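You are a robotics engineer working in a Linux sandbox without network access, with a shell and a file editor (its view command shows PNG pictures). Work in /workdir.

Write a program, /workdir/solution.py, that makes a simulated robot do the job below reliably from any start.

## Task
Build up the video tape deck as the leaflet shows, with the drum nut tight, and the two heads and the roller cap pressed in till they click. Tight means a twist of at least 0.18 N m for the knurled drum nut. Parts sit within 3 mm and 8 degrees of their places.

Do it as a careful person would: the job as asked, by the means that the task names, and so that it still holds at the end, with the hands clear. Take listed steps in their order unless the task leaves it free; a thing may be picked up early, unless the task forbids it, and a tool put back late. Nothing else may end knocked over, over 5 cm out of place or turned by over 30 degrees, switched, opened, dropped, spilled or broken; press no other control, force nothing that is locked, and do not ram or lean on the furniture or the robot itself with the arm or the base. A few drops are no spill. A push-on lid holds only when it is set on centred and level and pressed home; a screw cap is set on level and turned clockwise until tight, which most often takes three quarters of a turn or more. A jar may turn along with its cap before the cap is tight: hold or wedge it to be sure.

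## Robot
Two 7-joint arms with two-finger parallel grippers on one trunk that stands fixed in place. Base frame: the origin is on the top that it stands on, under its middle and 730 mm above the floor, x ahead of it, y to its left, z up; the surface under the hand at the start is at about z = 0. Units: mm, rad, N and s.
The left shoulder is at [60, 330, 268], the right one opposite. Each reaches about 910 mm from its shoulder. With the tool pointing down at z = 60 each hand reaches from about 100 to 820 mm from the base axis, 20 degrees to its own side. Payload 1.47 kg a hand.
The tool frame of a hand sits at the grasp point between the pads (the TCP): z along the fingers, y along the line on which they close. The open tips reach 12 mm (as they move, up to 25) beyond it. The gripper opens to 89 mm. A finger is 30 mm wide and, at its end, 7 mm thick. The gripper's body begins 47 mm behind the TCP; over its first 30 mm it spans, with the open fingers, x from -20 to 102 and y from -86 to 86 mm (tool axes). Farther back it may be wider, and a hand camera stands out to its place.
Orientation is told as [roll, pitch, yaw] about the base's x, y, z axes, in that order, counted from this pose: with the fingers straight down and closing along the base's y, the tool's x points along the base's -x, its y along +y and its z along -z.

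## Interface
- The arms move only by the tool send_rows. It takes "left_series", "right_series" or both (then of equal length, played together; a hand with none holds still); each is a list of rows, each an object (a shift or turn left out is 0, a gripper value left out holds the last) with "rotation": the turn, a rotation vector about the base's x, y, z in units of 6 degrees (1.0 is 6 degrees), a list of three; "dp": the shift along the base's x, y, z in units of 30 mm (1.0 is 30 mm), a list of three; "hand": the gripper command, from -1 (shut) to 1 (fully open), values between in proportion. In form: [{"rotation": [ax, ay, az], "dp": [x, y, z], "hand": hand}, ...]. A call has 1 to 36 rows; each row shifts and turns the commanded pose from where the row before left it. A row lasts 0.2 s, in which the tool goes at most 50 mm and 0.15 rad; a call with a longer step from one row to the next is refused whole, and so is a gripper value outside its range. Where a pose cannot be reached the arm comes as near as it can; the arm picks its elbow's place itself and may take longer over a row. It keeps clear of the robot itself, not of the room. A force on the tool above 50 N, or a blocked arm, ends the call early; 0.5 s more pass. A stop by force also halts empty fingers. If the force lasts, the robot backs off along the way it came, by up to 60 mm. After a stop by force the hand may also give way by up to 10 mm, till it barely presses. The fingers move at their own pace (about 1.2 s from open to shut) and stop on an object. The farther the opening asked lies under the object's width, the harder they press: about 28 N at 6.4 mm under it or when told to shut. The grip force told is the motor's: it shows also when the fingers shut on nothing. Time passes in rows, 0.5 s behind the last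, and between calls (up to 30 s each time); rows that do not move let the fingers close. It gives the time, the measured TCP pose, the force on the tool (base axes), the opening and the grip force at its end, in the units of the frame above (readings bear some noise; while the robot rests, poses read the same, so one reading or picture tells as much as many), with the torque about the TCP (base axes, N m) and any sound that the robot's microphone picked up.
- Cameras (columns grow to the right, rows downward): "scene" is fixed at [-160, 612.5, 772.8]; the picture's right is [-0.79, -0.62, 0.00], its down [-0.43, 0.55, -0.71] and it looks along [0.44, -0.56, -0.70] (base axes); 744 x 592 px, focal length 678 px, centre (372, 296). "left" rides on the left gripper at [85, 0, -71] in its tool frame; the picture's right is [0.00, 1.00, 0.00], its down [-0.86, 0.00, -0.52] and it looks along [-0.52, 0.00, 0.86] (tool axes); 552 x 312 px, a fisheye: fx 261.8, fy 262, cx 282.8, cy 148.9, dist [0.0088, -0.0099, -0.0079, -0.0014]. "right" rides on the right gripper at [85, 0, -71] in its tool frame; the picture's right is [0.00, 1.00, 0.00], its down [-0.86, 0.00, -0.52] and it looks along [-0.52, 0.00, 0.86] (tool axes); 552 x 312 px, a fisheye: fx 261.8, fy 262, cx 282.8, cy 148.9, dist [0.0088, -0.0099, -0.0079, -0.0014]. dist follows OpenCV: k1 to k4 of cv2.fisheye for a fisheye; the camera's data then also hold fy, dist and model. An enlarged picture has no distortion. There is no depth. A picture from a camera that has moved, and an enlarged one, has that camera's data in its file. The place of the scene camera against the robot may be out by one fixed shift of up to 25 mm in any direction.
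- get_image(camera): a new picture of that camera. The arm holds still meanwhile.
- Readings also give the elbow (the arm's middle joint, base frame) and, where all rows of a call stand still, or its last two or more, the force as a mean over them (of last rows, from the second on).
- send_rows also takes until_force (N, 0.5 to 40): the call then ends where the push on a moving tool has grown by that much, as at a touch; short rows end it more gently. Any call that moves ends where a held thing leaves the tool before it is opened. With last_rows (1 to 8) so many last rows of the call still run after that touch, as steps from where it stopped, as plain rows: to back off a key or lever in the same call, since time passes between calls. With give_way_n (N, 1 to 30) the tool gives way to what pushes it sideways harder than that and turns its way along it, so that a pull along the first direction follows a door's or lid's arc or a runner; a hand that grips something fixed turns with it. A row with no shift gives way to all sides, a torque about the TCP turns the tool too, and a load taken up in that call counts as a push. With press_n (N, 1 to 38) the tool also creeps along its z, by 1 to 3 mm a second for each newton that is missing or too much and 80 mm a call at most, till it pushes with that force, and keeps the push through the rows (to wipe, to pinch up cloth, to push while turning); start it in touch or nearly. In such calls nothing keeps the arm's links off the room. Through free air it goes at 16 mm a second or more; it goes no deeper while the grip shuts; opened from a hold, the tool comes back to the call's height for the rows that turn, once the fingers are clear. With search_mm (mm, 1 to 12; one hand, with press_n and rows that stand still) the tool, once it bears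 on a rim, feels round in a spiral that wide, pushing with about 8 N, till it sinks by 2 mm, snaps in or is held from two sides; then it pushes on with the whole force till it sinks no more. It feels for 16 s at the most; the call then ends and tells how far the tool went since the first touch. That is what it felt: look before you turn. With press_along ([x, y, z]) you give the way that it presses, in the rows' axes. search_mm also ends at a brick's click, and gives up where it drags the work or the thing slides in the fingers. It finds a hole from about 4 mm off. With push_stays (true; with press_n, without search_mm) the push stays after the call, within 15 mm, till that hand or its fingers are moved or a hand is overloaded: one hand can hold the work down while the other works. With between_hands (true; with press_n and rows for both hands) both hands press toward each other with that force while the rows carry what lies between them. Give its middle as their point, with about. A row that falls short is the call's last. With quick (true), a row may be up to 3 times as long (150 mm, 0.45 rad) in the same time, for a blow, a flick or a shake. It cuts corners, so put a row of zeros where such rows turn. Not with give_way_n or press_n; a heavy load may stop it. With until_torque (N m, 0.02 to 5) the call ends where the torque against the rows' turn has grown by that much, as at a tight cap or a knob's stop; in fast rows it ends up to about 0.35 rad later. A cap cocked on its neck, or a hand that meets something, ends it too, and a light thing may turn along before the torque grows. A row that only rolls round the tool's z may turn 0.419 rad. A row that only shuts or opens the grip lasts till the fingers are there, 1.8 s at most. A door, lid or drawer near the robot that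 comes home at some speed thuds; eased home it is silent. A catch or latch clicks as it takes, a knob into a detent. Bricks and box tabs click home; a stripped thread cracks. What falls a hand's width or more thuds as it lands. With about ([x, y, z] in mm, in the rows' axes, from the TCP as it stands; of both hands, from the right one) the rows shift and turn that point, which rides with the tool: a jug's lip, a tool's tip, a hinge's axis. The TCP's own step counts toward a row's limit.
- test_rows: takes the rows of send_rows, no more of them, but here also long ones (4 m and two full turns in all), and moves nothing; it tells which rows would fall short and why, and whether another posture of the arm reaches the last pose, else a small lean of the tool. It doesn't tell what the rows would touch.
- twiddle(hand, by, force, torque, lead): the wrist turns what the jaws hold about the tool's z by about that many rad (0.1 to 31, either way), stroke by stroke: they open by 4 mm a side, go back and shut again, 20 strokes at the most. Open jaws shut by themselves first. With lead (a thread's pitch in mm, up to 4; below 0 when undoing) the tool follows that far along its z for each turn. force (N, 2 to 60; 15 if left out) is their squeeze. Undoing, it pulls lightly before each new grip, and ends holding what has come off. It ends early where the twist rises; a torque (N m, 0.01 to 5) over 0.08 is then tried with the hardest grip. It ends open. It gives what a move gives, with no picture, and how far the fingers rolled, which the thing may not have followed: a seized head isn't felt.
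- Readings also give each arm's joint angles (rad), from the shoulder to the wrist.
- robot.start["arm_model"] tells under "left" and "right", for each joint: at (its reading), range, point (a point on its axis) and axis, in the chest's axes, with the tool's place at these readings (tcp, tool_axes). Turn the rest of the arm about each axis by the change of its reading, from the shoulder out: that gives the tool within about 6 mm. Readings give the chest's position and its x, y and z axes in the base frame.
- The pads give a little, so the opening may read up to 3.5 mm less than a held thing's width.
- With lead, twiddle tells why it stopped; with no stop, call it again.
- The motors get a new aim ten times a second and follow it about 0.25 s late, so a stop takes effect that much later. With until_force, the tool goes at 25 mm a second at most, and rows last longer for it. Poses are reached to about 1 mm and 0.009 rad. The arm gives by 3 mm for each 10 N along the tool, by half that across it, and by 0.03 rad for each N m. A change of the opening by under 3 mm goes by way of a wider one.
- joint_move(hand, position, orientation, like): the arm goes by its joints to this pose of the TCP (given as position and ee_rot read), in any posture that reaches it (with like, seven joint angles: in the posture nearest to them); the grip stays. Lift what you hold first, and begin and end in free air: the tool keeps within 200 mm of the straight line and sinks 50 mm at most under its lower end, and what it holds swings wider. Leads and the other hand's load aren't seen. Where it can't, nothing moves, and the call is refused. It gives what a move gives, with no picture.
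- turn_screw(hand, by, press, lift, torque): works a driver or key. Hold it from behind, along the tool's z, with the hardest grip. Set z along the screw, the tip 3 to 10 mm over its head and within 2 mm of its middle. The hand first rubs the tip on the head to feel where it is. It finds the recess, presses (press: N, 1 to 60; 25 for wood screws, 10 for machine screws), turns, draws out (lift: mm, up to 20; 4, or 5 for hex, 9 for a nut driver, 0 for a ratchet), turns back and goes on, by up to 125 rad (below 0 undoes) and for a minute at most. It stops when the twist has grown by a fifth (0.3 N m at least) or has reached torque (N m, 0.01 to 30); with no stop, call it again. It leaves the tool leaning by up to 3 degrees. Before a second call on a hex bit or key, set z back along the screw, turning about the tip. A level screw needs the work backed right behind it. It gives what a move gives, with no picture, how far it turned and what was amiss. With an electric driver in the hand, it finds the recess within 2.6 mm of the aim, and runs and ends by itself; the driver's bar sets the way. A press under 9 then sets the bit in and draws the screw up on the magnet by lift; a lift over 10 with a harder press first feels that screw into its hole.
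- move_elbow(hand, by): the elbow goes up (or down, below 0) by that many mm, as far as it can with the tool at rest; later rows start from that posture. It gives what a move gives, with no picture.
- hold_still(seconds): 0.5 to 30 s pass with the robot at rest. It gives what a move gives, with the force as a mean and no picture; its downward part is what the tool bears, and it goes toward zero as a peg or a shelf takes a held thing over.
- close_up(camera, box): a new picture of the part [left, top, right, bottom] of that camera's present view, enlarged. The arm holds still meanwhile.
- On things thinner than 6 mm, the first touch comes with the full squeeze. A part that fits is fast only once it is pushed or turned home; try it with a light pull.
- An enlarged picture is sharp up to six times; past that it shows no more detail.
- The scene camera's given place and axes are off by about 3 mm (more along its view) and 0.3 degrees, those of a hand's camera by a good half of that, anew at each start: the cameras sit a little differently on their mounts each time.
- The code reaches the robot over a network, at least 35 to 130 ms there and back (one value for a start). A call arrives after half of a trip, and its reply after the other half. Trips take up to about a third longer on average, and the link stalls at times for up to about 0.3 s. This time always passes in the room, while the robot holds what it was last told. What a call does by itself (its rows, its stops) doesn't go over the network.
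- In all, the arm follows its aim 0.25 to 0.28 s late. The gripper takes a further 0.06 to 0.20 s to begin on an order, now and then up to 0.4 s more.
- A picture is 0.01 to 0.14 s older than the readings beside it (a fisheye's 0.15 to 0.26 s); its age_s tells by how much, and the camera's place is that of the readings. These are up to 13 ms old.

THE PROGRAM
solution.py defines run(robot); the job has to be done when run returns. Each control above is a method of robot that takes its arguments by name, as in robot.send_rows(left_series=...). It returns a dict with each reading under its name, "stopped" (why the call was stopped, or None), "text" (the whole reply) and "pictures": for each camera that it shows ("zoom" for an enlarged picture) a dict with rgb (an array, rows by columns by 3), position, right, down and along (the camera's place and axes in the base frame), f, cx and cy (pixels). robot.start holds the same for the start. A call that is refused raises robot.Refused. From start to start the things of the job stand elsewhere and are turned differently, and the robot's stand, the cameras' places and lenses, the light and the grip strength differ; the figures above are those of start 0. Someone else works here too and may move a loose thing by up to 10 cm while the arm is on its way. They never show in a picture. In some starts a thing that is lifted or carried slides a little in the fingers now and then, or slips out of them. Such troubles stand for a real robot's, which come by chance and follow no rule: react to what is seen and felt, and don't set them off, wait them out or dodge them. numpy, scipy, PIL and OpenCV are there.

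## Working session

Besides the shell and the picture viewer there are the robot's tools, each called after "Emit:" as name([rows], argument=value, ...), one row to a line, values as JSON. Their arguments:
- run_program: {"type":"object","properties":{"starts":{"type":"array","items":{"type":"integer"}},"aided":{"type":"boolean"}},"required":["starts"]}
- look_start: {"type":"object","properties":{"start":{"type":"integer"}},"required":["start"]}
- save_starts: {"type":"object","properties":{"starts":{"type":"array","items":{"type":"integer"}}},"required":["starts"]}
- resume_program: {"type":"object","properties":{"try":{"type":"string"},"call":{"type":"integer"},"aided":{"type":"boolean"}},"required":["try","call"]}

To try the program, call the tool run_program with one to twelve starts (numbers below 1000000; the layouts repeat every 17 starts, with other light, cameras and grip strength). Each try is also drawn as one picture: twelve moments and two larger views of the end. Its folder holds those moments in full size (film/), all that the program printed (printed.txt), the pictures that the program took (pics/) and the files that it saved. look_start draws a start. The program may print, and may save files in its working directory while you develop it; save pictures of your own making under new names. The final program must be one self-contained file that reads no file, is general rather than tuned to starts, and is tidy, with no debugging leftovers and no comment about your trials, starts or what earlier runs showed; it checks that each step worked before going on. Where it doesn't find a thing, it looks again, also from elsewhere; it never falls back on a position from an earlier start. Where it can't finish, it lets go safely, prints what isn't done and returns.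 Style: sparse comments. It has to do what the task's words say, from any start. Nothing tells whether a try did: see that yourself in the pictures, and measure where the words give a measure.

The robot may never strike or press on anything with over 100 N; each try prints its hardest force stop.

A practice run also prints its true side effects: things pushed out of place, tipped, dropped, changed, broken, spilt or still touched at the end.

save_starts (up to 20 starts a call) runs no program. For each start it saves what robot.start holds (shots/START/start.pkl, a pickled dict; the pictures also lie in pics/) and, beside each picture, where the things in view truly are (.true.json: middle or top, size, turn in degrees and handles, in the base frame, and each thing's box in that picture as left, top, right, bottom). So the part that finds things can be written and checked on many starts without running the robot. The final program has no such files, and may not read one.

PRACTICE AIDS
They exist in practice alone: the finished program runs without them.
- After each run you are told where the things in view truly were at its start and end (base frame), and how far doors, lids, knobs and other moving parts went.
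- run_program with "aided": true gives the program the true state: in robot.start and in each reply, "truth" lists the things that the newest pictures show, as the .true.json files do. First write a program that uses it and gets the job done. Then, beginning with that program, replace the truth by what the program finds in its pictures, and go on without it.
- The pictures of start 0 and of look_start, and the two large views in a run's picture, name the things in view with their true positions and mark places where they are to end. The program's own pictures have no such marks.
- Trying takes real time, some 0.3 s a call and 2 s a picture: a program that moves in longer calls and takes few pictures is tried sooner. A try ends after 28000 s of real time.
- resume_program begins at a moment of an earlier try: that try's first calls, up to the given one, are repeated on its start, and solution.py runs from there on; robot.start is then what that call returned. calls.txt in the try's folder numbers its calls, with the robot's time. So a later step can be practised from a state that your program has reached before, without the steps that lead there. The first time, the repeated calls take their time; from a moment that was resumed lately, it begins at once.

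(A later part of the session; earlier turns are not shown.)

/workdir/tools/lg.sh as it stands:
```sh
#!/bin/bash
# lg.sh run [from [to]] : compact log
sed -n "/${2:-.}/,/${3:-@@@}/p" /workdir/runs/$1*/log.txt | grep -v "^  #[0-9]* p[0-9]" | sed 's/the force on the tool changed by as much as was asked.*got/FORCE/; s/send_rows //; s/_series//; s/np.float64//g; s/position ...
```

Emit:
run_program(starts=[87,90,74,92,94,95,96,97,99,101], aided=true)

```text
start 87: the program ran to its end; ended at 1361 s after 721 calls; force stops 0; side effects: none; picture: runs/019_start87/film.png
truly, at the start (base frame, mm): video tape deck middle [393.0, -2.0, 42.0], turned 99.0 degrees; large white gear middle [428.0, -203.0, 19.0], turned 109.0 degrees; small blue gear middle [426.0, -468.0, 10.0], turned 112.0 degrees; grey reel table middle [340.0, -226.0, 22.0], turned 150.0 degrees; black reel table middle [567.0, -375.0, 13.0], turned 101.0 degrees; orange clutch wheel middle [178.0, 9.0, 10.0], turned 38.0 degrees; dull lower drum middle [582.0, 324.0, 9.0], turned -20.0 degrees; green-topped head drum middle [433.0, 216.0, 17.0], turned -109.0 degrees; white guide roller middle [423.0, 367.0, 22.0], turned -72.0 degrees; white guide roller middle [345.0, 413.0, 22.0], turned 97.0 degrees; rubber pinch roller middle [257.0, -287.0, 20.0], turned -57.0 degrees; knurled drum nut middle [212.0, 363.0, 16.0], turned -119.0 degrees; red erase head middle [424.0, 461.0, 15.0], turned -127.0 degrees; silver sound head middle [216.0, 298.0, 24.0], turned 110.0 degrees; yellow roller cap middle [452.0, -306.0, 15.0], turned -7.0 degrees; thick copper wire spool middle [463.0, 566.0, 345.0], turned 86.0 degrees
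truly, at the end (base frame, mm): video tape deck middle [393.0, -2.0, 42.0], turned 99.0 degrees; large white gear middle [377.0, 89.0, 47.0], turned 177.0 degrees; small blue gear middle [422.0, 96.0, 47.0], turned 165.0 degrees; grey reel table middle [461.0, -64.0, 50.0], turned -156.0 degrees; black reel table middle [447.0, 25.0, 50.0], turned 155.0 degrees; orange clutch wheel middle [454.0, -20.0, 47.0], turned 1.0 degrees; dull lower drum middle [349.0, -31.0, 49.0], turned -41.0 degrees; green-topped head drum middle [349.0, -31.0, 66.0], turned -160.0 degrees; white guide roller middle [382.0, -78.0, 52.0], turned -164.0 degrees; white guide roller middle [374.0, 25.0, 52.0], turned 32.0 degrees; rubber pinch roller middle [309.0, 91.0, 50.0], turned 42.0 degrees; knurled drum nut middle [348.0, -31.0, 81.0], turned -146.0 degrees; red erase head middle [348.0, -118.0, 49.0], turned -81.0 degrees; silver sound head middle [312.0, 36.0, 49.0], turned -81.0 degrees; yellow roller cap middle [310.0, 91.0, 68.0], turned 93.0 degrees; parts carton middle [343.0, 563.0, 343.0], turned 170.0 degrees
the deck is built
720 calls 105 pics 1369 s real, 1361 s sim, 156 cpu, 363 MB

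start 90: the program ran to its end; ended at 1829 s after 1050 calls; force stops 0; side effects: none; picture: runs/019_start90/film.png
truly, at the start (base frame, mm): video tape deck middle [268.0, -44.0, 42.0], turned -144.0 degrees; large white gear middle [465.0, -360.0, 19.0], turned -11.0 degrees; small blue gear middle [219.0, -484.0, 10.0], turned 110.0 degrees; grey reel table middle [283.0, -265.0, 22.0], turned 18.0 degrees; black reel table middle [584.0, -353.0, 13.0], turned 62.0 degrees; orange clutch wheel middle [165.0, -313.0, 17.0], turned 134.0 degrees; dull lower drum middle [195.0, 321.0, 18.0], turned 32.0 degrees; green-topped head drum middle [459.0, 321.0, 17.0], turned -138.0 degrees; white guide roller middle [375.0, 130.0, 7.0], turned 158.0 degrees; white guide roller middle [409.0, 180.0, 22.0], turned 98.0 degrees; rubber pinch roller middle [355.0, -468.0, 10.0], turned 3.0 degrees; knurled drum nut middle [240.0, 152.0, 16.0], turned 77.0 degrees; red erase head middle [271.0, 357.0, 24.0], turned -12.0 degrees; silver sound head middle [459.0, 396.0, 15.0], turned -96.0 degrees; yellow roller cap middle [445.0, -235.0, 15.0], turned 159.0 degrees; thick copper wire spool middle [413.0, 516.0, 345.0], turned 87.0 degrees
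truly, at the end (base frame, mm): video tape deck middle [268.0, -44.0, 42.0], turned -144.0 degrees; large white gear middle [194.0, -100.0, 47.0], turned -64.0 degrees; small blue gear middle [167.0, -63.0, 47.0], turned 11.0 degrees; grey reel table middle [291.0, 45.0, 50.0], turned 99.0 degrees; black reel table middle [219.0, -8.0, 50.0], turned 100.0 degrees; orange clutch wheel middle [255.0, 19.0, 47.0], turned -27.0 degrees; dull lower drum middle [314.0, -69.0, 49.0], turned 83.0 degrees; green-topped head drum middle [314.0, -70.0, 66.0], turned 153.0 degrees; white guide roller middle [251.0, -73.0, 52.0], turned -151.0 degrees; white guide roller middle [340.0, -18.0, 52.0], turned 44.0 degrees; rubber pinch roller middle [224.0, -161.0, 50.0], turned -56.0 degrees; knurled drum nut middle [314.0, -70.0, 81.0], turned -159.0 degrees; red erase head middle [391.0, -30.0, 49.0], turned -143.0 degrees; silver sound head middle [271.0, -133.0, 50.0], turned -144.0 degrees; yellow roller cap middle [224.0, -160.0, 68.0], turned 120.0 degrees; parts carton middle [293.0, 513.0, 343.0], turned 170.0 degrees
large gear: the hand was stopped as it rose
the deck is built
1039 calls 128 pics 1751 s real, 1829 s sim, 246 cpu, 352 MB

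start 74: the program ran to its end; ended at 1506 s after 782 calls; force stops 0; side effects: none; picture: runs/019_start74/film.png
truly, at the start (base frame, mm): video tape deck middle [403.0, 4.0, 42.0], turned -91.0 degrees; large white gear middle [456.0, -241.0, 19.0], turned -53.0 degrees; small blue gear middle [253.0, -213.0, 17.0], turned 143.0 degrees; grey reel table middle [186.0, -150.0, 13.0], turned -84.0 degrees; black reel table middle [242.0, -413.0, 22.0], turned 53.0 degrees; orange clutch wheel middle [176.0, 17.0, 10.0], turned -105.0 degrees; dull lower drum middle [426.0, 225.0, 18.0], turned 154.0 degrees; green-topped head drum middle [317.0, 324.0, 17.0], turned -149.0 degrees; white guide roller middle [487.0, 217.0, 22.0], turned 90.0 degrees; white guide roller middle [185.0, 161.0, 13.0], turned -36.0 degrees; rubber pinch roller middle [269.0, -309.0, 20.0], turned -67.0 degrees; knurled drum nut middle [183.0, 215.0, 7.0], turned 158.0 degrees; red erase head middle [202.0, 313.0, 7.0], turned -113.0 degrees; silver sound head middle [259.0, 152.0, 15.0], turned -151.0 degrees; yellow roller cap middle [471.0, -407.0, 15.0], turned 69.0 degrees; thick copper wire spool middle [463.0, 566.0, 345.0], turned 86.0 degrees
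truly, at the end (base frame, mm): video tape deck middle [403.0, 4.0, 42.0], turned -91.0 degrees; large white gear middle [403.0, -88.0, 47.0], turned -24.0 degrees; small blue gear middle [357.0, -87.0, 47.0], turned 108.0 degrees; grey reel table middle [347.0, 78.0, 50.0], turned 94.0 degrees; black reel table middle [345.0, -13.0, 50.0], turned -173.0 degrees; orange clutch wheel middle [346.0, 32.0, 47.0], turned -106.0 degrees; dull lower drum middle [452.0, 25.0, 49.0], turned 138.0 degrees; green-topped head drum middle [452.0, 25.0, 66.0], turned 120.0 degrees; white guide roller middle [427.0, 77.0, 52.0], turned 89.0 degrees; white guide roller middle [416.0, -27.0, 52.0], turned -52.0 degrees; rubber pinch roller middle [469.0, -101.0, 50.0], turned 7.0 degrees; knurled drum nut middle [451.0, 25.0, 81.0], turned -132.0 degrees; red erase head middle [468.0, 111.0, 49.0], turned 89.0 degrees; silver sound head middle [476.0, -48.0, 49.0], turned -91.0 degrees; yellow roller cap middle [468.0, -102.0, 68.0], turned 95.0 degrees; parts carton middle [343.0, 563.0, 343.0], turned 170.0 degrees
the deck is built
778 calls 112 pics 1501 s real, 1506 s sim, 199 cpu, 353 MB

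start 92: the program ran to its end; ended at 1472 s after 785 calls; force stops 0; side effects: none; picture: runs/019_start92/film.png
truly, at the start (base frame, mm): video tape deck middle [228.0, -29.0, 42.0], turned -3.0 degrees; large white gear middle [499.0, -415.0, 15.0], turned -80.0 degrees; small blue gear middle [166.0, -253.0, 17.0], turned -103.0 degrees; grey reel table middle [305.0, -251.0, 22.0], turned -62.0 degrees; black reel table middle [307.0, -366.0, 22.0], turned 79.0 degrees; orange clutch wheel middle [248.0, -480.0, 14.0], turned 132.0 degrees; dull lower drum middle [462.0, 355.0, 18.0], turned 32.0 degrees; green-topped head drum middle [281.0, 380.0, 17.0], turned 150.0 degrees; white guide roller middle [192.0, 116.0, 13.0], turned 60.0 degrees; white guide roller middle [234.0, 302.0, 22.0], turned 91.0 degrees; rubber pinch roller middle [346.0, -174.0, 11.0], turned -133.0 degrees; knurled drum nut middle [334.0, 183.0, 16.0], turned 83.0 degrees; red erase head middle [220.0, 178.0, 24.0], turned 138.0 degrees; silver sound head middle [515.0, 218.0, 15.0], turned 38.0 degrees; yellow roller cap middle [422.0, -494.0, 6.0], turned 102.0 degrees; parts carton middle [293.0, 513.0, 343.0], turned 170.0 degrees
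truly, at the end (base frame, mm): video tape deck middle [227.0, -29.0, 42.0], turned -2.0 degrees; large white gear middle [319.0, -31.0, 47.0], turned -2.0 degrees; small blue gear middle [317.0, -77.0, 47.0], turned -33.0 degrees; grey reel table middle [153.0, -84.0, 50.0], turned 25.0 degrees; black reel table middle [243.0, -88.0, 50.0], turned 154.0 degrees; orange clutch wheel middle [198.0, -86.0, 47.0], turned 9.0 degrees; dull lower drum middle [208.0, 20.0, 49.0], turned -16.0 degrees; green-topped head drum middle [207.0, 19.0, 66.0], turned -3.0 degrees; white guide roller middle [154.0, -4.0, 52.0], turned 43.0 degrees; white guide roller middle [258.0, -16.0, 52.0], turned 133.0 degrees; rubber pinch roller middle [335.0, 34.0, 50.0], turned -28.0 degrees; knurled drum nut middle [207.0, 20.0, 81.0], turned 12.0 degrees; red erase head middle [122.0, 37.0, 49.0], turned 177.0 degrees; silver sound head middle [281.0, 43.0, 49.0], turned -2.0 degrees; yellow roller cap middle [334.0, 34.0, 68.0], turned -110.0 degrees; parts carton middle [293.0, 513.0, 343.0], turned 170.0 degrees
the deck is built
782 calls 111 pics 1465 s real, 1472 s sim, 173 cpu, 360 MB

start 94: the program ran to its end; ended at 1398 s after 757 calls; force stops 0; side effects: none; picture: runs/019_start94/film.png
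truly, at the start (base frame, mm): video tape deck middle [335.0, -8.0, 42.0], turned -12.0 degrees; large white gear middle [512.0, -245.0, 17.0], turned 84.0 degrees; small blue gear middle [496.0, -321.0, 19.0], turned -145.0 degrees; grey reel table middle [420.0, -182.0, 21.0], turned 102.0 degrees; black reel table middle [431.0, -282.0, 22.0], turned -169.0 degrees; orange clutch wheel middle [214.0, -272.0, 19.0], turned 104.0 degrees; dull lower drum middle [214.0, 234.0, 18.0], turned -149.0 degrees; green-topped head drum middle [557.0, 305.0, 8.0], turned 85.0 degrees; white guide roller middle [267.0, 341.0, 22.0], turned 155.0 degrees; white guide roller middle [416.0, 321.0, 22.0], turned -81.0 degrees; rubber pinch roller middle [338.0, -167.0, 11.0], turned 115.0 degrees; knurled drum nut middle [326.0, 224.0, 16.0], turned -84.0 degrees; red erase head middle [212.0, 387.0, 24.0], turned 25.0 degrees; silver sound head middle [431.0, 234.0, 24.0], turned 87.0 degrees; yellow roller cap middle [237.0, -446.0, 6.0], turned -28.0 degrees; parts carton middle [343.0, 563.0, 343.0], turned 170.0 degrees
truly, at the end (base frame, mm): video tape deck middle [335.0, -8.0, 42.0], turned -12.0 degrees; large white gear middle [426.0, -26.0, 47.0], turned 135.0 degrees; small blue gear middle [416.0, -71.0, 47.0], turned -112.0 degrees; grey reel table middle [253.0, -49.0, 50.0], turned 162.0 degrees; black reel table middle [341.0, -68.0, 50.0], turned -98.0 degrees; orange clutch wheel middle [297.0, -59.0, 47.0], turned 153.0 degrees; dull lower drum middle [324.0, 44.0, 49.0], turned 154.0 degrees; green-topped head drum middle [324.0, 43.0, 66.0], turned -1.0 degrees; white guide roller middle [367.0, -1.0, 52.0], turned 127.0 degrees; white guide roller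 middle [267.0, 29.0, 52.0], turned 131.0 degrees; rubber pinch roller middle [451.0, 36.0, 50.0], turned -170.0 degrees; knurled drum nut middle [324.0, 44.0, 81.0], turned -134.0 degrees; red erase head middle [243.0, 76.0, 49.0], turned -13.0 degrees; silver sound head middle [400.0, 54.0, 49.0], turned -12.0 degrees; yellow roller cap middle [451.0, 36.0, 68.0], turned 171.0 degrees; parts carton middle [343.0, 563.0, 343.0], turned 170.0 degrees
black reel: it is no longer where it was
the deck is built
752 calls 112 pics 1464 s real, 1398 s sim, 181 cpu, 358 MB

start 95: the program ran to its end; ended at 1445 s after 786 calls; force stops 0; side effects: none; picture: runs/019_start95/film.png
truly, at the start (base frame, mm): video tape deck middle [418.0, -16.0, 42.0], turned -88.0 degrees; large white gear middle [212.0, -403.0, 19.0], turned -177.0 degrees; small blue gear middle [213.0, -191.0, 10.0], turned -72.0 degrees; grey reel table middle [450.0, -241.0, 22.0], turned -170.0 degrees; black reel table middle [476.0, -347.0, 22.0], turned 84.0 degrees; orange clutch wheel middle [197.0, 0.0, 10.0], turned -1.0 degrees; dull lower drum middle [520.0, 321.0, 18.0], turned -69.0 degrees; green-topped head drum middle [343.0, 448.0, 8.0], turned -94.0 degrees; white guide roller middle [371.0, 243.0, 22.0], turned 48.0 degrees; white guide roller middle [186.0, 370.0, 13.0], turned -17.0 degrees; rubber pinch roller middle [401.0, -186.0, 11.0], turned -58.0 degrees; knurled drum nut middle [281.0, 282.0, 16.0], turned 178.0 degrees; red erase head middle [233.0, 193.0, 24.0], turned 78.0 degrees; silver sound head middle [407.0, 300.0, 24.0], turned 114.0 degrees; yellow roller cap middle [403.0, -446.0, 6.0], turned -68.0 degrees; thick copper wire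 spool middle [463.0, 566.0, 345.0], turned 86.0 degrees
truly, at the end (base frame, mm): video tape deck middle [418.0, -16.0, 42.0], turned -88.0 degrees; large white gear middle [422.0, -108.0, 47.0], turned -116.0 degrees; small blue gear middle [376.0, -109.0, 47.0], turned -81.0 degrees; grey reel table middle [358.0, 54.0, 50.0], turned -110.0 degrees; black reel table middle [361.0, -36.0, 50.0], turned 131.0 degrees; orange clutch wheel middle [359.0, 9.0, 47.0], turned -29.0 degrees; dull lower drum middle [465.0, 7.0, 49.0], turned -100.0 degrees; green-topped head drum middle [465.0, 7.0, 66.0], turned 162.0 degrees; white guide roller middle [433.0, -45.0, 52.0], turned -25.0 degrees; white guide roller middle [438.0, 59.0, 52.0], turned 75.0 degrees; rubber pinch roller middle [488.0, -118.0, 50.0], turned -26.0 degrees; knurled drum nut middle [465.0, 7.0, 81.0], turned 68.0 degrees; red erase head middle [477.0, 94.0, 49.0], turned 91.0 degrees; silver sound head middle [493.0, -64.0, 49.0], turned 92.0 degrees; yellow roller cap middle [489.0, -118.0, 68.0], turned -23.0 degrees; parts carton middle [343.0, 563.0, 343.0], turned 170.0 degrees
drum nut: the hand met something
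drum nut: the hand met something
the deck is built
783 calls 112 pics 1425 s real, 1445 s sim, 167 cpu, 355 MB

start 96: the program ran to its end; ended at 1562 s after 778 calls; force stops 0; side effects: none; picture: runs/019_start96/film.png
truly, at the start (base frame, mm): video tape deck middle [260.0, -13.0, 42.0], turned -12.0 degrees; large white gear middle [435.0, -212.0, 19.0], turned 67.0 degrees; small blue gear middle [178.0, -293.0, 19.0], turned -156.0 degrees; grey reel table middle [273.0, -361.0, 22.0], turned 91.0 degrees; black reel table middle [176.0, -209.0, 22.0], turned 83.0 degrees; orange clutch wheel middle [344.0, -391.0, 19.0], turned 150.0 degrees; dull lower drum middle [273.0, 184.0, 16.0], turned -133.0 degrees; green-topped head drum middle [370.0, 207.0, 17.0], turned 67.0 degrees; white guide roller middle [517.0, 379.0, 13.0], turned -4.0 degrees; white guide roller middle [478.0, 21.0, 13.0], turned -157.0 degrees; rubber pinch roller middle [161.0, -351.0, 20.0], turned -75.0 degrees; knurled drum nut middle [431.0, 382.0, 16.0], turned -88.0 degrees; red erase head middle [161.0, 205.0, 9.0], turned 80.0 degrees; silver sound head middle [457.0, 275.0, 24.0], turned -86.0 degrees; yellow roller cap middle [432.0, -314.0, 15.0], turned -174.0 degrees; drum and head board middle [333.0, 305.0, 5.0], turned -87.0 degrees
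truly, at the end (base frame, mm): video tape deck middle [260.0, -13.0, 42.0], turned -12.0 degrees; large white gear middle [351.0, -30.0, 47.0], turned 115.0 degrees; small blue gear middle [342.0, -75.0, 47.0], turned -168.0 degrees; grey reel table middle [179.0, -55.0, 50.0], turned 48.0 degrees; black reel table middle [266.0, -74.0, 50.0], turned 27.0 degrees; orange clutch wheel middle [222.0, -65.0, 47.0], turned 123.0 degrees; dull lower drum middle [249.0, 38.0, 49.0], turned -116.0 degrees; green-topped head drum middle [249.0, 38.0, 66.0], turned 10.0 degrees; white guide roller middle [292.0, -6.0, 52.0], turned 164.0 degrees; white guide roller middle [192.0, 23.0, 52.0], turned -124.0 degrees; rubber pinch roller middle [376.0, 33.0, 50.0], turned -41.0 degrees; knurled drum nut middle [248.0, 38.0, 81.0], turned 138.0 degrees; red erase head middle [167.0, 69.0, 49.0], turned 169.0 degrees; silver sound head middle [324.0, 49.0, 49.0], turned 168.0 degrees; yellow roller cap middle [376.0, 33.0, 68.0], turned -36.0 degrees; parts carton middle [293.0, 563.0, 343.0], turned 170.0 degrees
the deck is built
775 calls 112 pics 1578 s real, 1562 s sim, 206 cpu, 361 MB

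start 97: the program ran to its end; ended at 1459 s after 773 calls; force stops 0; side effects: none; picture: runs/019_start97/film.png
truly, at the start (base frame, mm): video tape deck middle [380.0, 11.0, 42.0], turned -92.0 degrees; large white gear middle [438.0, -313.0, 19.0], turned 36.0 degrees; small blue gear middle [297.0, -411.0, 19.0], turned 173.0 degrees; grey reel table middle [225.0, -372.0, 22.0], turned 142.0 degrees; black reel table middle [187.0, -54.0, 13.0], turned 46.0 degrees; orange clutch wheel middle [476.0, -218.0, 16.0], turned 44.0 degrees; dull lower drum middle [295.0, 323.0, 18.0], turned 12.0 degrees; green-topped head drum middle [441.0, 204.0, 17.0], turned -114.0 degrees; white guide roller middle [513.0, 419.0, 13.0], turned 30.0 degrees; white guide roller middle [532.0, 255.0, 13.0], turned -70.0 degrees; rubber pinch roller middle [203.0, -240.0, 10.0], turned -97.0 degrees; knurled drum nut middle [360.0, 448.0, 7.0], turned 107.0 degrees; red erase head middle [236.0, 296.0, 24.0], turned 104.0 degrees; silver sound head middle [237.0, 170.0, 9.0], turned 136.0 degrees; yellow roller cap middle [354.0, -414.0, 15.0], turned 2.0 degrees; thick copper wire spool middle [463.0, 566.0, 345.0], turned 87.0 degrees
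truly, at the end (base frame, mm): video tape deck middle [380.0, 11.0, 42.0], turned -92.0 degrees; large white gear middle [379.0, -80.0, 47.0], turned 93.0 degrees; small blue gear middle [333.0, -79.0, 47.0], turned -111.0 degrees; grey reel table middle [325.0, 85.0, 50.0], turned -11.0 degrees; black reel table middle [322.0, -4.0, 50.0], turned 44.0 degrees; orange clutch wheel middle [323.0, 40.0, 47.0], turned 63.0 degrees; dull lower drum middle [429.0, 31.0, 49.0], turned -66.0 degrees; green-topped head drum middle [429.0, 31.0, 66.0], turned -131.0 degrees; white guide roller middle [405.0, 84.0, 52.0], turned -62.0 degrees; white guide roller middle [393.0, -19.0, 52.0], turned 94.0 degrees; rubber pinch roller middle [444.0, -95.0, 50.0], turned 54.0 degrees; knurled drum nut middle [429.0, 31.0, 81.0], turned 71.0 degrees; red erase head middle [446.0, 117.0, 49.0], turned 88.0 degrees; silver sound head middle [452.0, -42.0, 49.0], turned -92.0 degrees; yellow roller cap middle [444.0, -95.0, 68.0], turned 89.0 degrees; parts carton middle [343.0, 563.0, 343.0], turned 170.0 degrees
the deck is built
773 calls 116 pics 1406 s real, 1459 s sim, 179 cpu, 362 MB

start 99: the program ran to its end; ended at 4988 s after 2099 calls; force stops 0; side effects: none; picture: runs/019_start99/film.png
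truly, at the start (base frame, mm): video tape deck middle [330.0, -46.0, 42.0], turned -88.0 degrees; large white gear middle [479.0, -446.0, 19.0], turned 6.0 degrees; small blue gear middle [382.0, -378.0, 19.0], turned -108.0 degrees; grey reel table middle [452.0, -333.0, 22.0], turned 78.0 degrees; black reel table middle [350.0, -469.0, 22.0], turned 16.0 degrees; orange clutch wheel middle [269.0, -368.0, 19.0], turned 83.0 degrees; dull lower drum middle [417.0, 377.0, 18.0], turned -155.0 degrees; green-topped head drum middle [140.0, -78.0, 8.0], turned -37.0 degrees; white guide roller middle [419.0, 268.0, 22.0], turned -23.0 degrees; white guide roller middle [166.0, 78.0, 13.0], turned 51.0 degrees; rubber pinch roller middle [180.0, -165.0, 11.0], turned 160.0 degrees; knurled drum nut middle [264.0, 157.0, 16.0], turned 43.0 degrees; red erase head middle [483.0, 205.0, 15.0], turned 138.0 degrees; silver sound head middle [308.0, 406.0, 15.0], turned 91.0 degrees; yellow roller cap middle [367.0, -214.0, 6.0], turned -135.0 degrees; tape deck leaflet middle [605.0, -50.0, 133.0], turned -90.0 degrees
truly, at the end (base frame, mm): video tape deck middle [330.0, -46.0, 42.0], turned -88.0 degrees; large white gear middle [479.0, -446.0, 19.0], turned 6.0 degrees; small blue gear middle [382.0, -378.0, 19.0], turned -108.0 degrees; grey reel table middle [452.0, -333.0, 22.0], turned 78.0 degrees; black reel table middle [350.0, -469.0, 22.0], turned 16.0 degrees; orange clutch wheel middle [269.0, -368.0, 19.0], turned 83.0 degrees; dull lower drum middle [377.0, -23.0, 49.0], turned -139.0 degrees; green-topped head drum middle [377.0, -23.0, 66.0], turned -59.0 degrees; white guide roller middle [419.0, 269.0, 22.0], turned -23.0 degrees; white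 guide roller middle [166.0, 78.0, 13.0], turned 51.0 degrees; rubber pinch roller middle [180.0, -165.0, 11.0], turned 160.0 degrees; knurled drum nut middle [377.0, -23.0, 88.0], turned -46.0 degrees; red erase head middle [388.0, 64.0, 49.0], turned 92.0 degrees; silver sound head middle [405.0, -94.0, 49.0], turned 92.0 degrees; yellow roller cap middle [367.0, -214.0, 6.0], turned -135.0 degrees; parts carton middle [293.0, 513.0, 343.0], turned 170.0 degrees
lower drum: the arm was stopped on its way
head drum: the hand was stopped as it rose
drum nut: the hand was stopped as it rose
drum nut: the hand met something
drum nut: it is not found
drum nut: it is not found
drum nut: it is not found
drum nut: it is not found
drum nut: it is not found
drum nut: it is not found
drum nut: it is not found
drum nut: it is not found
drum nut: it is not found
drum nut: it is not found
drum nut: it is not found
drum nut: it is not found
drum nut: it is not found
the drum nut could not be fitted
not done: drum nut, pinch roller, roller cap, guide roller, guide roller, small gear, large gear, clutch wheel, black reel, grey reel
2097 calls 604 pics 5032 s real, 4988 s sim, 2006 cpu, 383 MB

start 101: the program ran to its end; ended at 1667 s after 807 calls; force stops 0; side effects: none; picture: runs/019_start101/film.png
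truly, at the start (base frame, mm): video tape deck middle [376.0, -24.0, 42.0], turned 3.0 degrees; large white gear middle [512.0, -468.0, 10.0], turned -44.0 degrees; small blue gear middle [521.0, -370.0, 16.0], turned -142.0 degrees; grey reel table middle [165.0, -159.0, 13.0], turned 13.0 degrees; black reel table middle [487.0, -280.0, 22.0], turned -101.0 degrees; orange clutch wheel middle [219.0, -352.0, 19.0], turned 37.0 degrees; dull lower drum middle [448.0, 313.0, 18.0], turned -112.0 degrees; green-topped head drum middle [322.0, 187.0, 17.0], turned -58.0 degrees; white guide roller middle [251.0, 305.0, 22.0], turned -103.0 degrees; white guide roller middle [184.0, 79.0, 13.0], turned 127.0 degrees; rubber pinch roller middle [507.0, -227.0, 20.0], turned 121.0 degrees; knurled drum nut middle [463.0, 394.0, 11.0], turned 114.0 degrees; red erase head middle [307.0, 258.0, 24.0], turned 25.0 degrees; silver sound head middle [509.0, 162.0, 15.0], turned 94.0 degrees; yellow roller cap middle [190.0, -457.0, 6.0], turned 161.0 degrees; parts carton middle [343.0, 563.0, 343.0], turned 170.0 degrees
truly, at the end (base frame, mm): video tape deck middle [376.0, -24.0, 42.0], turned 3.0 degrees; large white gear middle [468.0, -18.0, 47.0], turned -41.0 degrees; small blue gear middle [470.0, -64.0, 47.0], turned -107.0 degrees; grey reel table middle [307.0, -85.0, 50.0], turned -16.0 degrees; black reel table middle [397.0, -81.0, 50.0], turned -66.0 degrees; orange clutch wheel middle [352.0, -83.0, 47.0], turned 159.0 degrees; dull lower drum middle [353.0, 23.0, 49.0], turned -172.0 degrees; green-topped head drum middle [352.0, 23.0, 66.0], turned -100.0 degrees; white guide roller middle [302.0, -5.0, 52.0], turned 140.0 degrees; white guide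 roller middle [406.0, -8.0, 52.0], turned 116.0 degrees; rubber pinch roller middle [477.0, 49.0, 50.0], turned 95.0 degrees; knurled drum nut middle [352.0, 23.0, 81.0], turned 62.0 degrees; red erase head middle [266.0, 33.0, 49.0], turned 3.0 degrees; silver sound head middle [423.0, 52.0, 49.0], turned -177.0 degrees; yellow roller cap middle [477.0, 49.0, 68.0], turned -93.0 degrees; parts carton middle [343.0, 563.0, 343.0], turned 170.0 degrees
sound head: the hand was stopped as it rose
lower drum: the hand was stopped as it rose
the deck is built
804 calls 125 pics 1562 s real, 1667 s sim, 221 cpu, 359 MB
```

```bash
cd /workdir; W=330 tools/lg.sh 019_start99 | grep -B5 -A5 "PRINT.*\(stopped\|met\)" | cut -c1-330 | head -90
```

```text
 #207 426s left=24 until_force=12 -> [419.8 379.3 156.4] F[-0.6 -0.5 -0.6] M[-0.01 -0.02 -0.01] w57.3 g28 
>> place lower drum
 REFUSED joint_move {'hand': 'left' 'position': [380.79 -26.37 155.2]} it found no way there; nothing moved
 #208 429s joint_move hand=left -> [449.9 145.2 246.9] F[0.8 0.0 -0.8] M[-0.01 0.02 -0.05] w56.1 g1 heard: thud
 #209 430s joint_move hand=left -> [446.1 130.2 246.6] F[-1.7 -1.3 0.3] M[0.09 -0.1 -0.05] w0.2 g18 stopped (left hand): the held thing left the tool; the commanded pose is now the measured one
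PRINT lower drum: the arm was stopped on its way
>> back_off
 #211 434s left=2 -> [448.3 134.1 246.2] F[-0.2 0.6 -0.6] M[-0.04 -0.01 0.0] w10.0 g0 
>> search lower drum
 #212 436s joint_move hand=left -> [448.2 229.3 311.5] F[0.2 0.2 0.0] M[-0.02 -0.03 0.02] w10.0 g0 
 #215 439s joint_move hand=left -> [448.5 138.8 311.8] F[-0.3 -0.4 -0.3] M[0.05 0.03 0.01] w10.0 g0 
--
 #269 544s right=16 until_force=5 -> [140.0 -78.6 47.5] F[-0.5 -0.6 0.4] M[0.0 -0.02 0.01] w72.1 g0 
 #272 547s right=1 -> [140.1 -78.5 47.7] F[-0.3 -0.3 0.4] M[0.0 -0.02 0.01] w72.1 g0 
 #273 548s right=5 until_force=5 -> [140.0 -78.6 25.9] F[0.2 0.9 1.0] M[0.01 0.03 0.0] w72.1 g0 
 #274 550s right=2 -> [140.0 -78.5 26.1] F[-0.4 1.0 0.7] M[-0.01 0.0 0.04] w57.7 g28 
 #275 555s right=26 until_force=12 -> [140.4 -78.9 116.4] F[-0.1 0.8 0.3] M[-0.01 -0.01 -0.03] w0.1 g12 stopped in row 20 (right hand): the held thing left the tool; the commanded pose is now the measured one
PRINT head drum: the hand was stopped as it rose
>> back_off
 #277 558s right=2 -> [140.4 -78.9 116.6] F[-0.4 -0.4 0.9] M[-0.02 0.01 0.01] w10.0 g0 
 #278 560s right=3 until_force=12 -> [141.9 -78.5 130.0] F[0.2 0.2 -0.3] M[-0.05 -0.01 0.04] w10.0 g0 
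>> search head drum
 #279 566s joint_move hand=right -> [140.3 -84.1 311.2] F[-1.1 1.0 -0.8] M[-0.03 -0.01 0.03] w10.0 g0 
--
 #341 675s left=1 -> [264.0 156.5 57.0] F[0.0 -0.5 -0.2] M[-0.01 0.0 0.02] w39.8 g0 
 #342 676s left=1 -> [264.0 157.5 58.0] F[-0.1 0.6 -0.6] M[0.04 0.0 0.0] w39.8 g0 
 #343 678s left=5 until_force=5 -> [264.2 157.5 38.6] F[0.4 0.4 -0.4] M[-0.01 0.0 0.02] w39.8 g0 
 #344 679s left=2 -> [264.4 157.7 38.4] F[-0.1 0.0 -0.1] M[-0.01 -0.02 0.0] w25.6 g28 
 #345 682s left=21 until_force=12 -> [264.0 157.1 88.0] F[1.2 0.6 -0.2] M[0.05 0.03 -0.03] w0.2 g21 stopped in row 12 (left hand): the held thing left the tool; the commanded pose is now the measured one
PRINT drum nut: the hand was stopped as it rose
>> back_off
 #347 686s left=2 -> [263.9 157.0 88.1] F[0.0 0.2 -0.4] M[-0.01 -0.01 -0.02] w10.1 g0 
 #348 688s left=9 until_force=12 -> [264.1 157.5 130.8] F[-1.0 -0.2 -0.9] M[-0.01 -0.01 -0.01] w10.1 g0 
>> search drum nut
 #349 691s joint_move hand=left -> [263.8 252.1 311.0] F[0.3 0.0 0.2] M[0.0 -0.03 -0.03] w10.1 g0 
--
 #382 748s left=1 -> [377.6 -22.1 117.6] F[0.3 -0.1 -0.3] M[0.01 0.03 0.0] w25.3 g28 
 #383 751s left=11 press_n=3 press_along=[0 0 -1] -> [377.5 -22.6 113.3] F[-0.1 1.4 3.4] M[-0.01 -0.03 0.01] w25.3 g28 
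 in (0 0) height 7.8 of 9.0 [ 0.13 -0.02]
 #384 752s left=1 -> [377.5 -22.6 113.3] F[-0.2 -0.9 -1.2] M[-0.07 -0.02 0.0] w25.3 g28 
 #385 753s left=2 until_force=5 -> [377.5 -22.5 113.4] F[0.0 -0.2 -0.7] M[-0.01 0.01 0.0] w25.3 g28 stopped in row 2 (left hand): FORCE
PRINT drum nut: the hand met something
>> back_off
 #387 757s left=7 until_force=12 -> [377.3 -22.8 113.2] F[0.7 -0.8 -0.5] M[-0.07 0.06 -0.01] w25.3 g28 stopped in row 3 (left hand): FORCE
 #388 758s left=7 until_force=12 -> [377.3 -22.5 112.5] F[0.7 -0.7 -1.3] M[-0.01 -0.02 -0.03] w25.3 g28 stopped in row 3 (left hand): FORCE
 #389 759s left=2 -> [377.8 -21.6 113.3] F[0.6 0.5 -0.2] M[0.02 0.01 0.01] w34.7 g0 
 #390 761s left=4 until_force=12 -> [378.4 -22.9 130.2] F[0.1 0.0 0.1] M[-0.01 -0.04 0.04] w34.7 g0 
```

```bash
cd /workdir && for r in 90 95 101; do echo "== $r"; W=300 tools/lg.sh 019_start$r | grep -B4 -A3 "PRINT.*\(stopped\|met\)" | cut -c1-260; done; python3 tools/t_slides.py '019*'; python3 tools/t_slides2.py '019*'
```

```text
== 90
 #811 1437s right=1 -> [465.2 -359.6 63.2] F[0.2 -0.6 -0.2] M[-0.01 0.01 0.03] w30.1 g0 
 #812 1439s right=4 until_force=5 -> [464.5 -360.0 45.0] F[0.0 0.1 -0.7] M[0.01 0.02 -0.01] w30.1 g0 
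 #813 1440s right=2 -> [464.4 -359.7 44.8] F[0.4 0.5 0.4] M[0.0 0.03 0.02] w15.2 g22 
 #814 1444s right=23 until_force=12 -> [464.2 -358.6 106.2] F[0.9 0.4 -0.1] M[0.0 -0.01 0.0] w0.1 g19 stopped in row 14 (right hand): the held thing left the tool; the commanded pose is now the measured one
PRINT large gear: the hand was stopped as it rose
>> back_off
 #816 1447s right=2 -> [464.2 -358.7 106.2] F[0.6 0.0 0.0] M[0.03 -0.02 -0.01] w9.9 g0 
 #817 1449s right=5 until_force=12 -> [463.9 -358.0 131.1] F[0.2 0.6 0.1] M[0.0 0.01 0.02] w9.9 g0 
== 95
 #256 452s left=11 press_n=3 press_along=[0 0 -1] -> [464.7 7.9 110.7] F[0.5 -1.4 2.3] M[-0.03 0.01 0.01] w26.9 g28 
 in (0 0) height 7.9 of 9.0 [0.08 0.31]
 #257 453s left=1 -> [464.7 7.9 110.7] F[0.5 0.3 -1.9] M[-0.02 -0.03 0.01] w26.9 g27 
 #258 454s left=2 until_force=5 -> [464.9 8.0 110.9] F[-0.4 -0.2 -1.2] M[0.01 0.02 -0.02] w26.9 g28 stopped in row 2 (left hand): FORCE
PRINT drum nut: the hand met something
>> back_off
 #260 458s left=6 until_force=12 -> [464.8 8.2 141.0] F[0.2 0.1 1.1] M[0.0 0.01 -0.04] w26.9 g28 
>> place drum nut
--
 #268 467s left=11 press_n=3 press_along=[0 0 -1] -> [465.0 7.6 110.9] F[-0.3 -0.3 2.3] M[-0.01 -0.01 0.02] w26.9 g28 
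 in (0 0) height 7.8 of 9.0 [0.1 0.28]
 #269 468s left=1 -> [465.0 7.6 110.9] F[0.0 -1.0 -3.0] M[-0.05 -0.02 -0.01] w26.9 g28 
 #270 469s left=2 until_force=5 -> [465.0 7.7 110.9] F[0.1 0.3 -1.2] M[-0.01 -0.02 0.02] w26.9 g28 stopped in row 2 (left hand): FORCE
PRINT drum nut: the hand met something
>> back_off
 #272 473s left=7 until_force=12 -> [465.4 6.7 141.9] F[0.4 0.3 -1.2] M[0.01 0.03 -0.02] w26.9 g28 
>> set_down drum nut
== 101
 #135 310s left=1 -> [390.2 260.1 74.2] F[0.2 0.4 0.2] M[0.02 0.0 0.0] w31.9 g0 
 #136 312s left=6 until_force=5 -> [390.4 260.3 48.1] F[0.0 -0.1 0.2] M[0.01 -0.02 -0.04] w31.9 g0 
 #137 314s left=2 -> [390.4 260.4 48.2] F[0.7 0.1 0.6] M[0.03 0.0 0.0] w18.1 g28 
 #138 316s left=21 until_force=12 -> [389.8 260.3 77.5] F[-0.1 -0.6 -0.1] M[0.04 0.06 0.05] w0.1 g22 stopped in row 8 (left hand): the held thing left the tool; the commanded pose is now the measured one
PRINT sound head: the hand was stopped as it rose
>> back_off
 #140 320s left=2 -> [389.8 260.2 77.5] F[-0.3 -0.5 0.3] M[-0.01 0.04 0.0] w10.0 g0 
 #141 322s left=11 until_force=12 -> [389.9 260.4 130.1] F[0.4 -0.5 0.5] M[0.0 -0.02 0.01] w10.0 g0 
--
 #232 488s left=1 -> [448.7 312.5 57.6] F[-0.6 0.3 0.0] M[0.03 0.0 0.01] w72.0 g0 
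 #233 490s left=5 until_force=5 -> [448.8 313.6 36.3] F[-0.2 -0.1 0.1] M[0.0 0.03 0.01] w72.0 g0 
 #234 492s left=2 -> [448.7 313.6 36.4] F[0.1 -0.2 -0.4] M[0.02 -0.03 0.01] w57.5 g28 
 #235 495s left=24 until_force=12 -> [448.1 313.4 73.0] F[-0.1 0.4 0.3] M[0.02 0.0 0.01] w0.1 g23 stopped in row 9 (left hand): the held thing left the tool; the commanded pose is now the measured one
PRINT lower drum: the hand was stopped as it rose
>> back_off
 #237 498s left=2 -> [448.2 313.4 73.1] F[0.0 0.6 -0.5] M[-0.03 0.01 -0.02] w9.8 g0 
 #238 501s left=12 until_force=12 -> [448.3 313.3 130.5] F[0.1 0.5 -0.4] M[0.01 0.0 -0.04] w9.8 g0 
019_start90 p019 sound head true [ 0.3  0.1 28.1] moved None tilt [0] | stay [0.5, 1.9, 0.2] slid [0.6, 2.4, 0.6] [0.4, 0.37, 0.37, 0.33, 0.1, 0.09, 0.09, 0.12]
019_start92 p045 drum nut true [-0.2  0.2 25. ] moved [-0.9  4. ] tilt [0] | stay [0.0, 3.0, 0.3] slid [0.0, 3.1, 0.3] [0.52, 0.42, 0.42, 0.42, 0.08, 0.23, 0.23, 0.17]
294
019_start90 p019 sound head moved [0.2 2.1] down at take [0.3 0.  1. ] now [0.3 0.  1. ] tilt 0 0 held [0.5, 1.9, 0.2] [[0.6, 2.4, 0.6]] [0.4  0.37 0.37 0.33 0.1  0.09 0.09 0.12]
019_start92 p045 drum nut moved [-1.   3.5] down at take [-0. -0.  1.] now [ 0. -0.  1.] tilt 0 0 held [0.0, 3.0, 0.3] [[0.0, 3.1, 0.3]] [0.52 0.42 0.42 0.42 0.08 0.23 0.23 0.17]
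294
```

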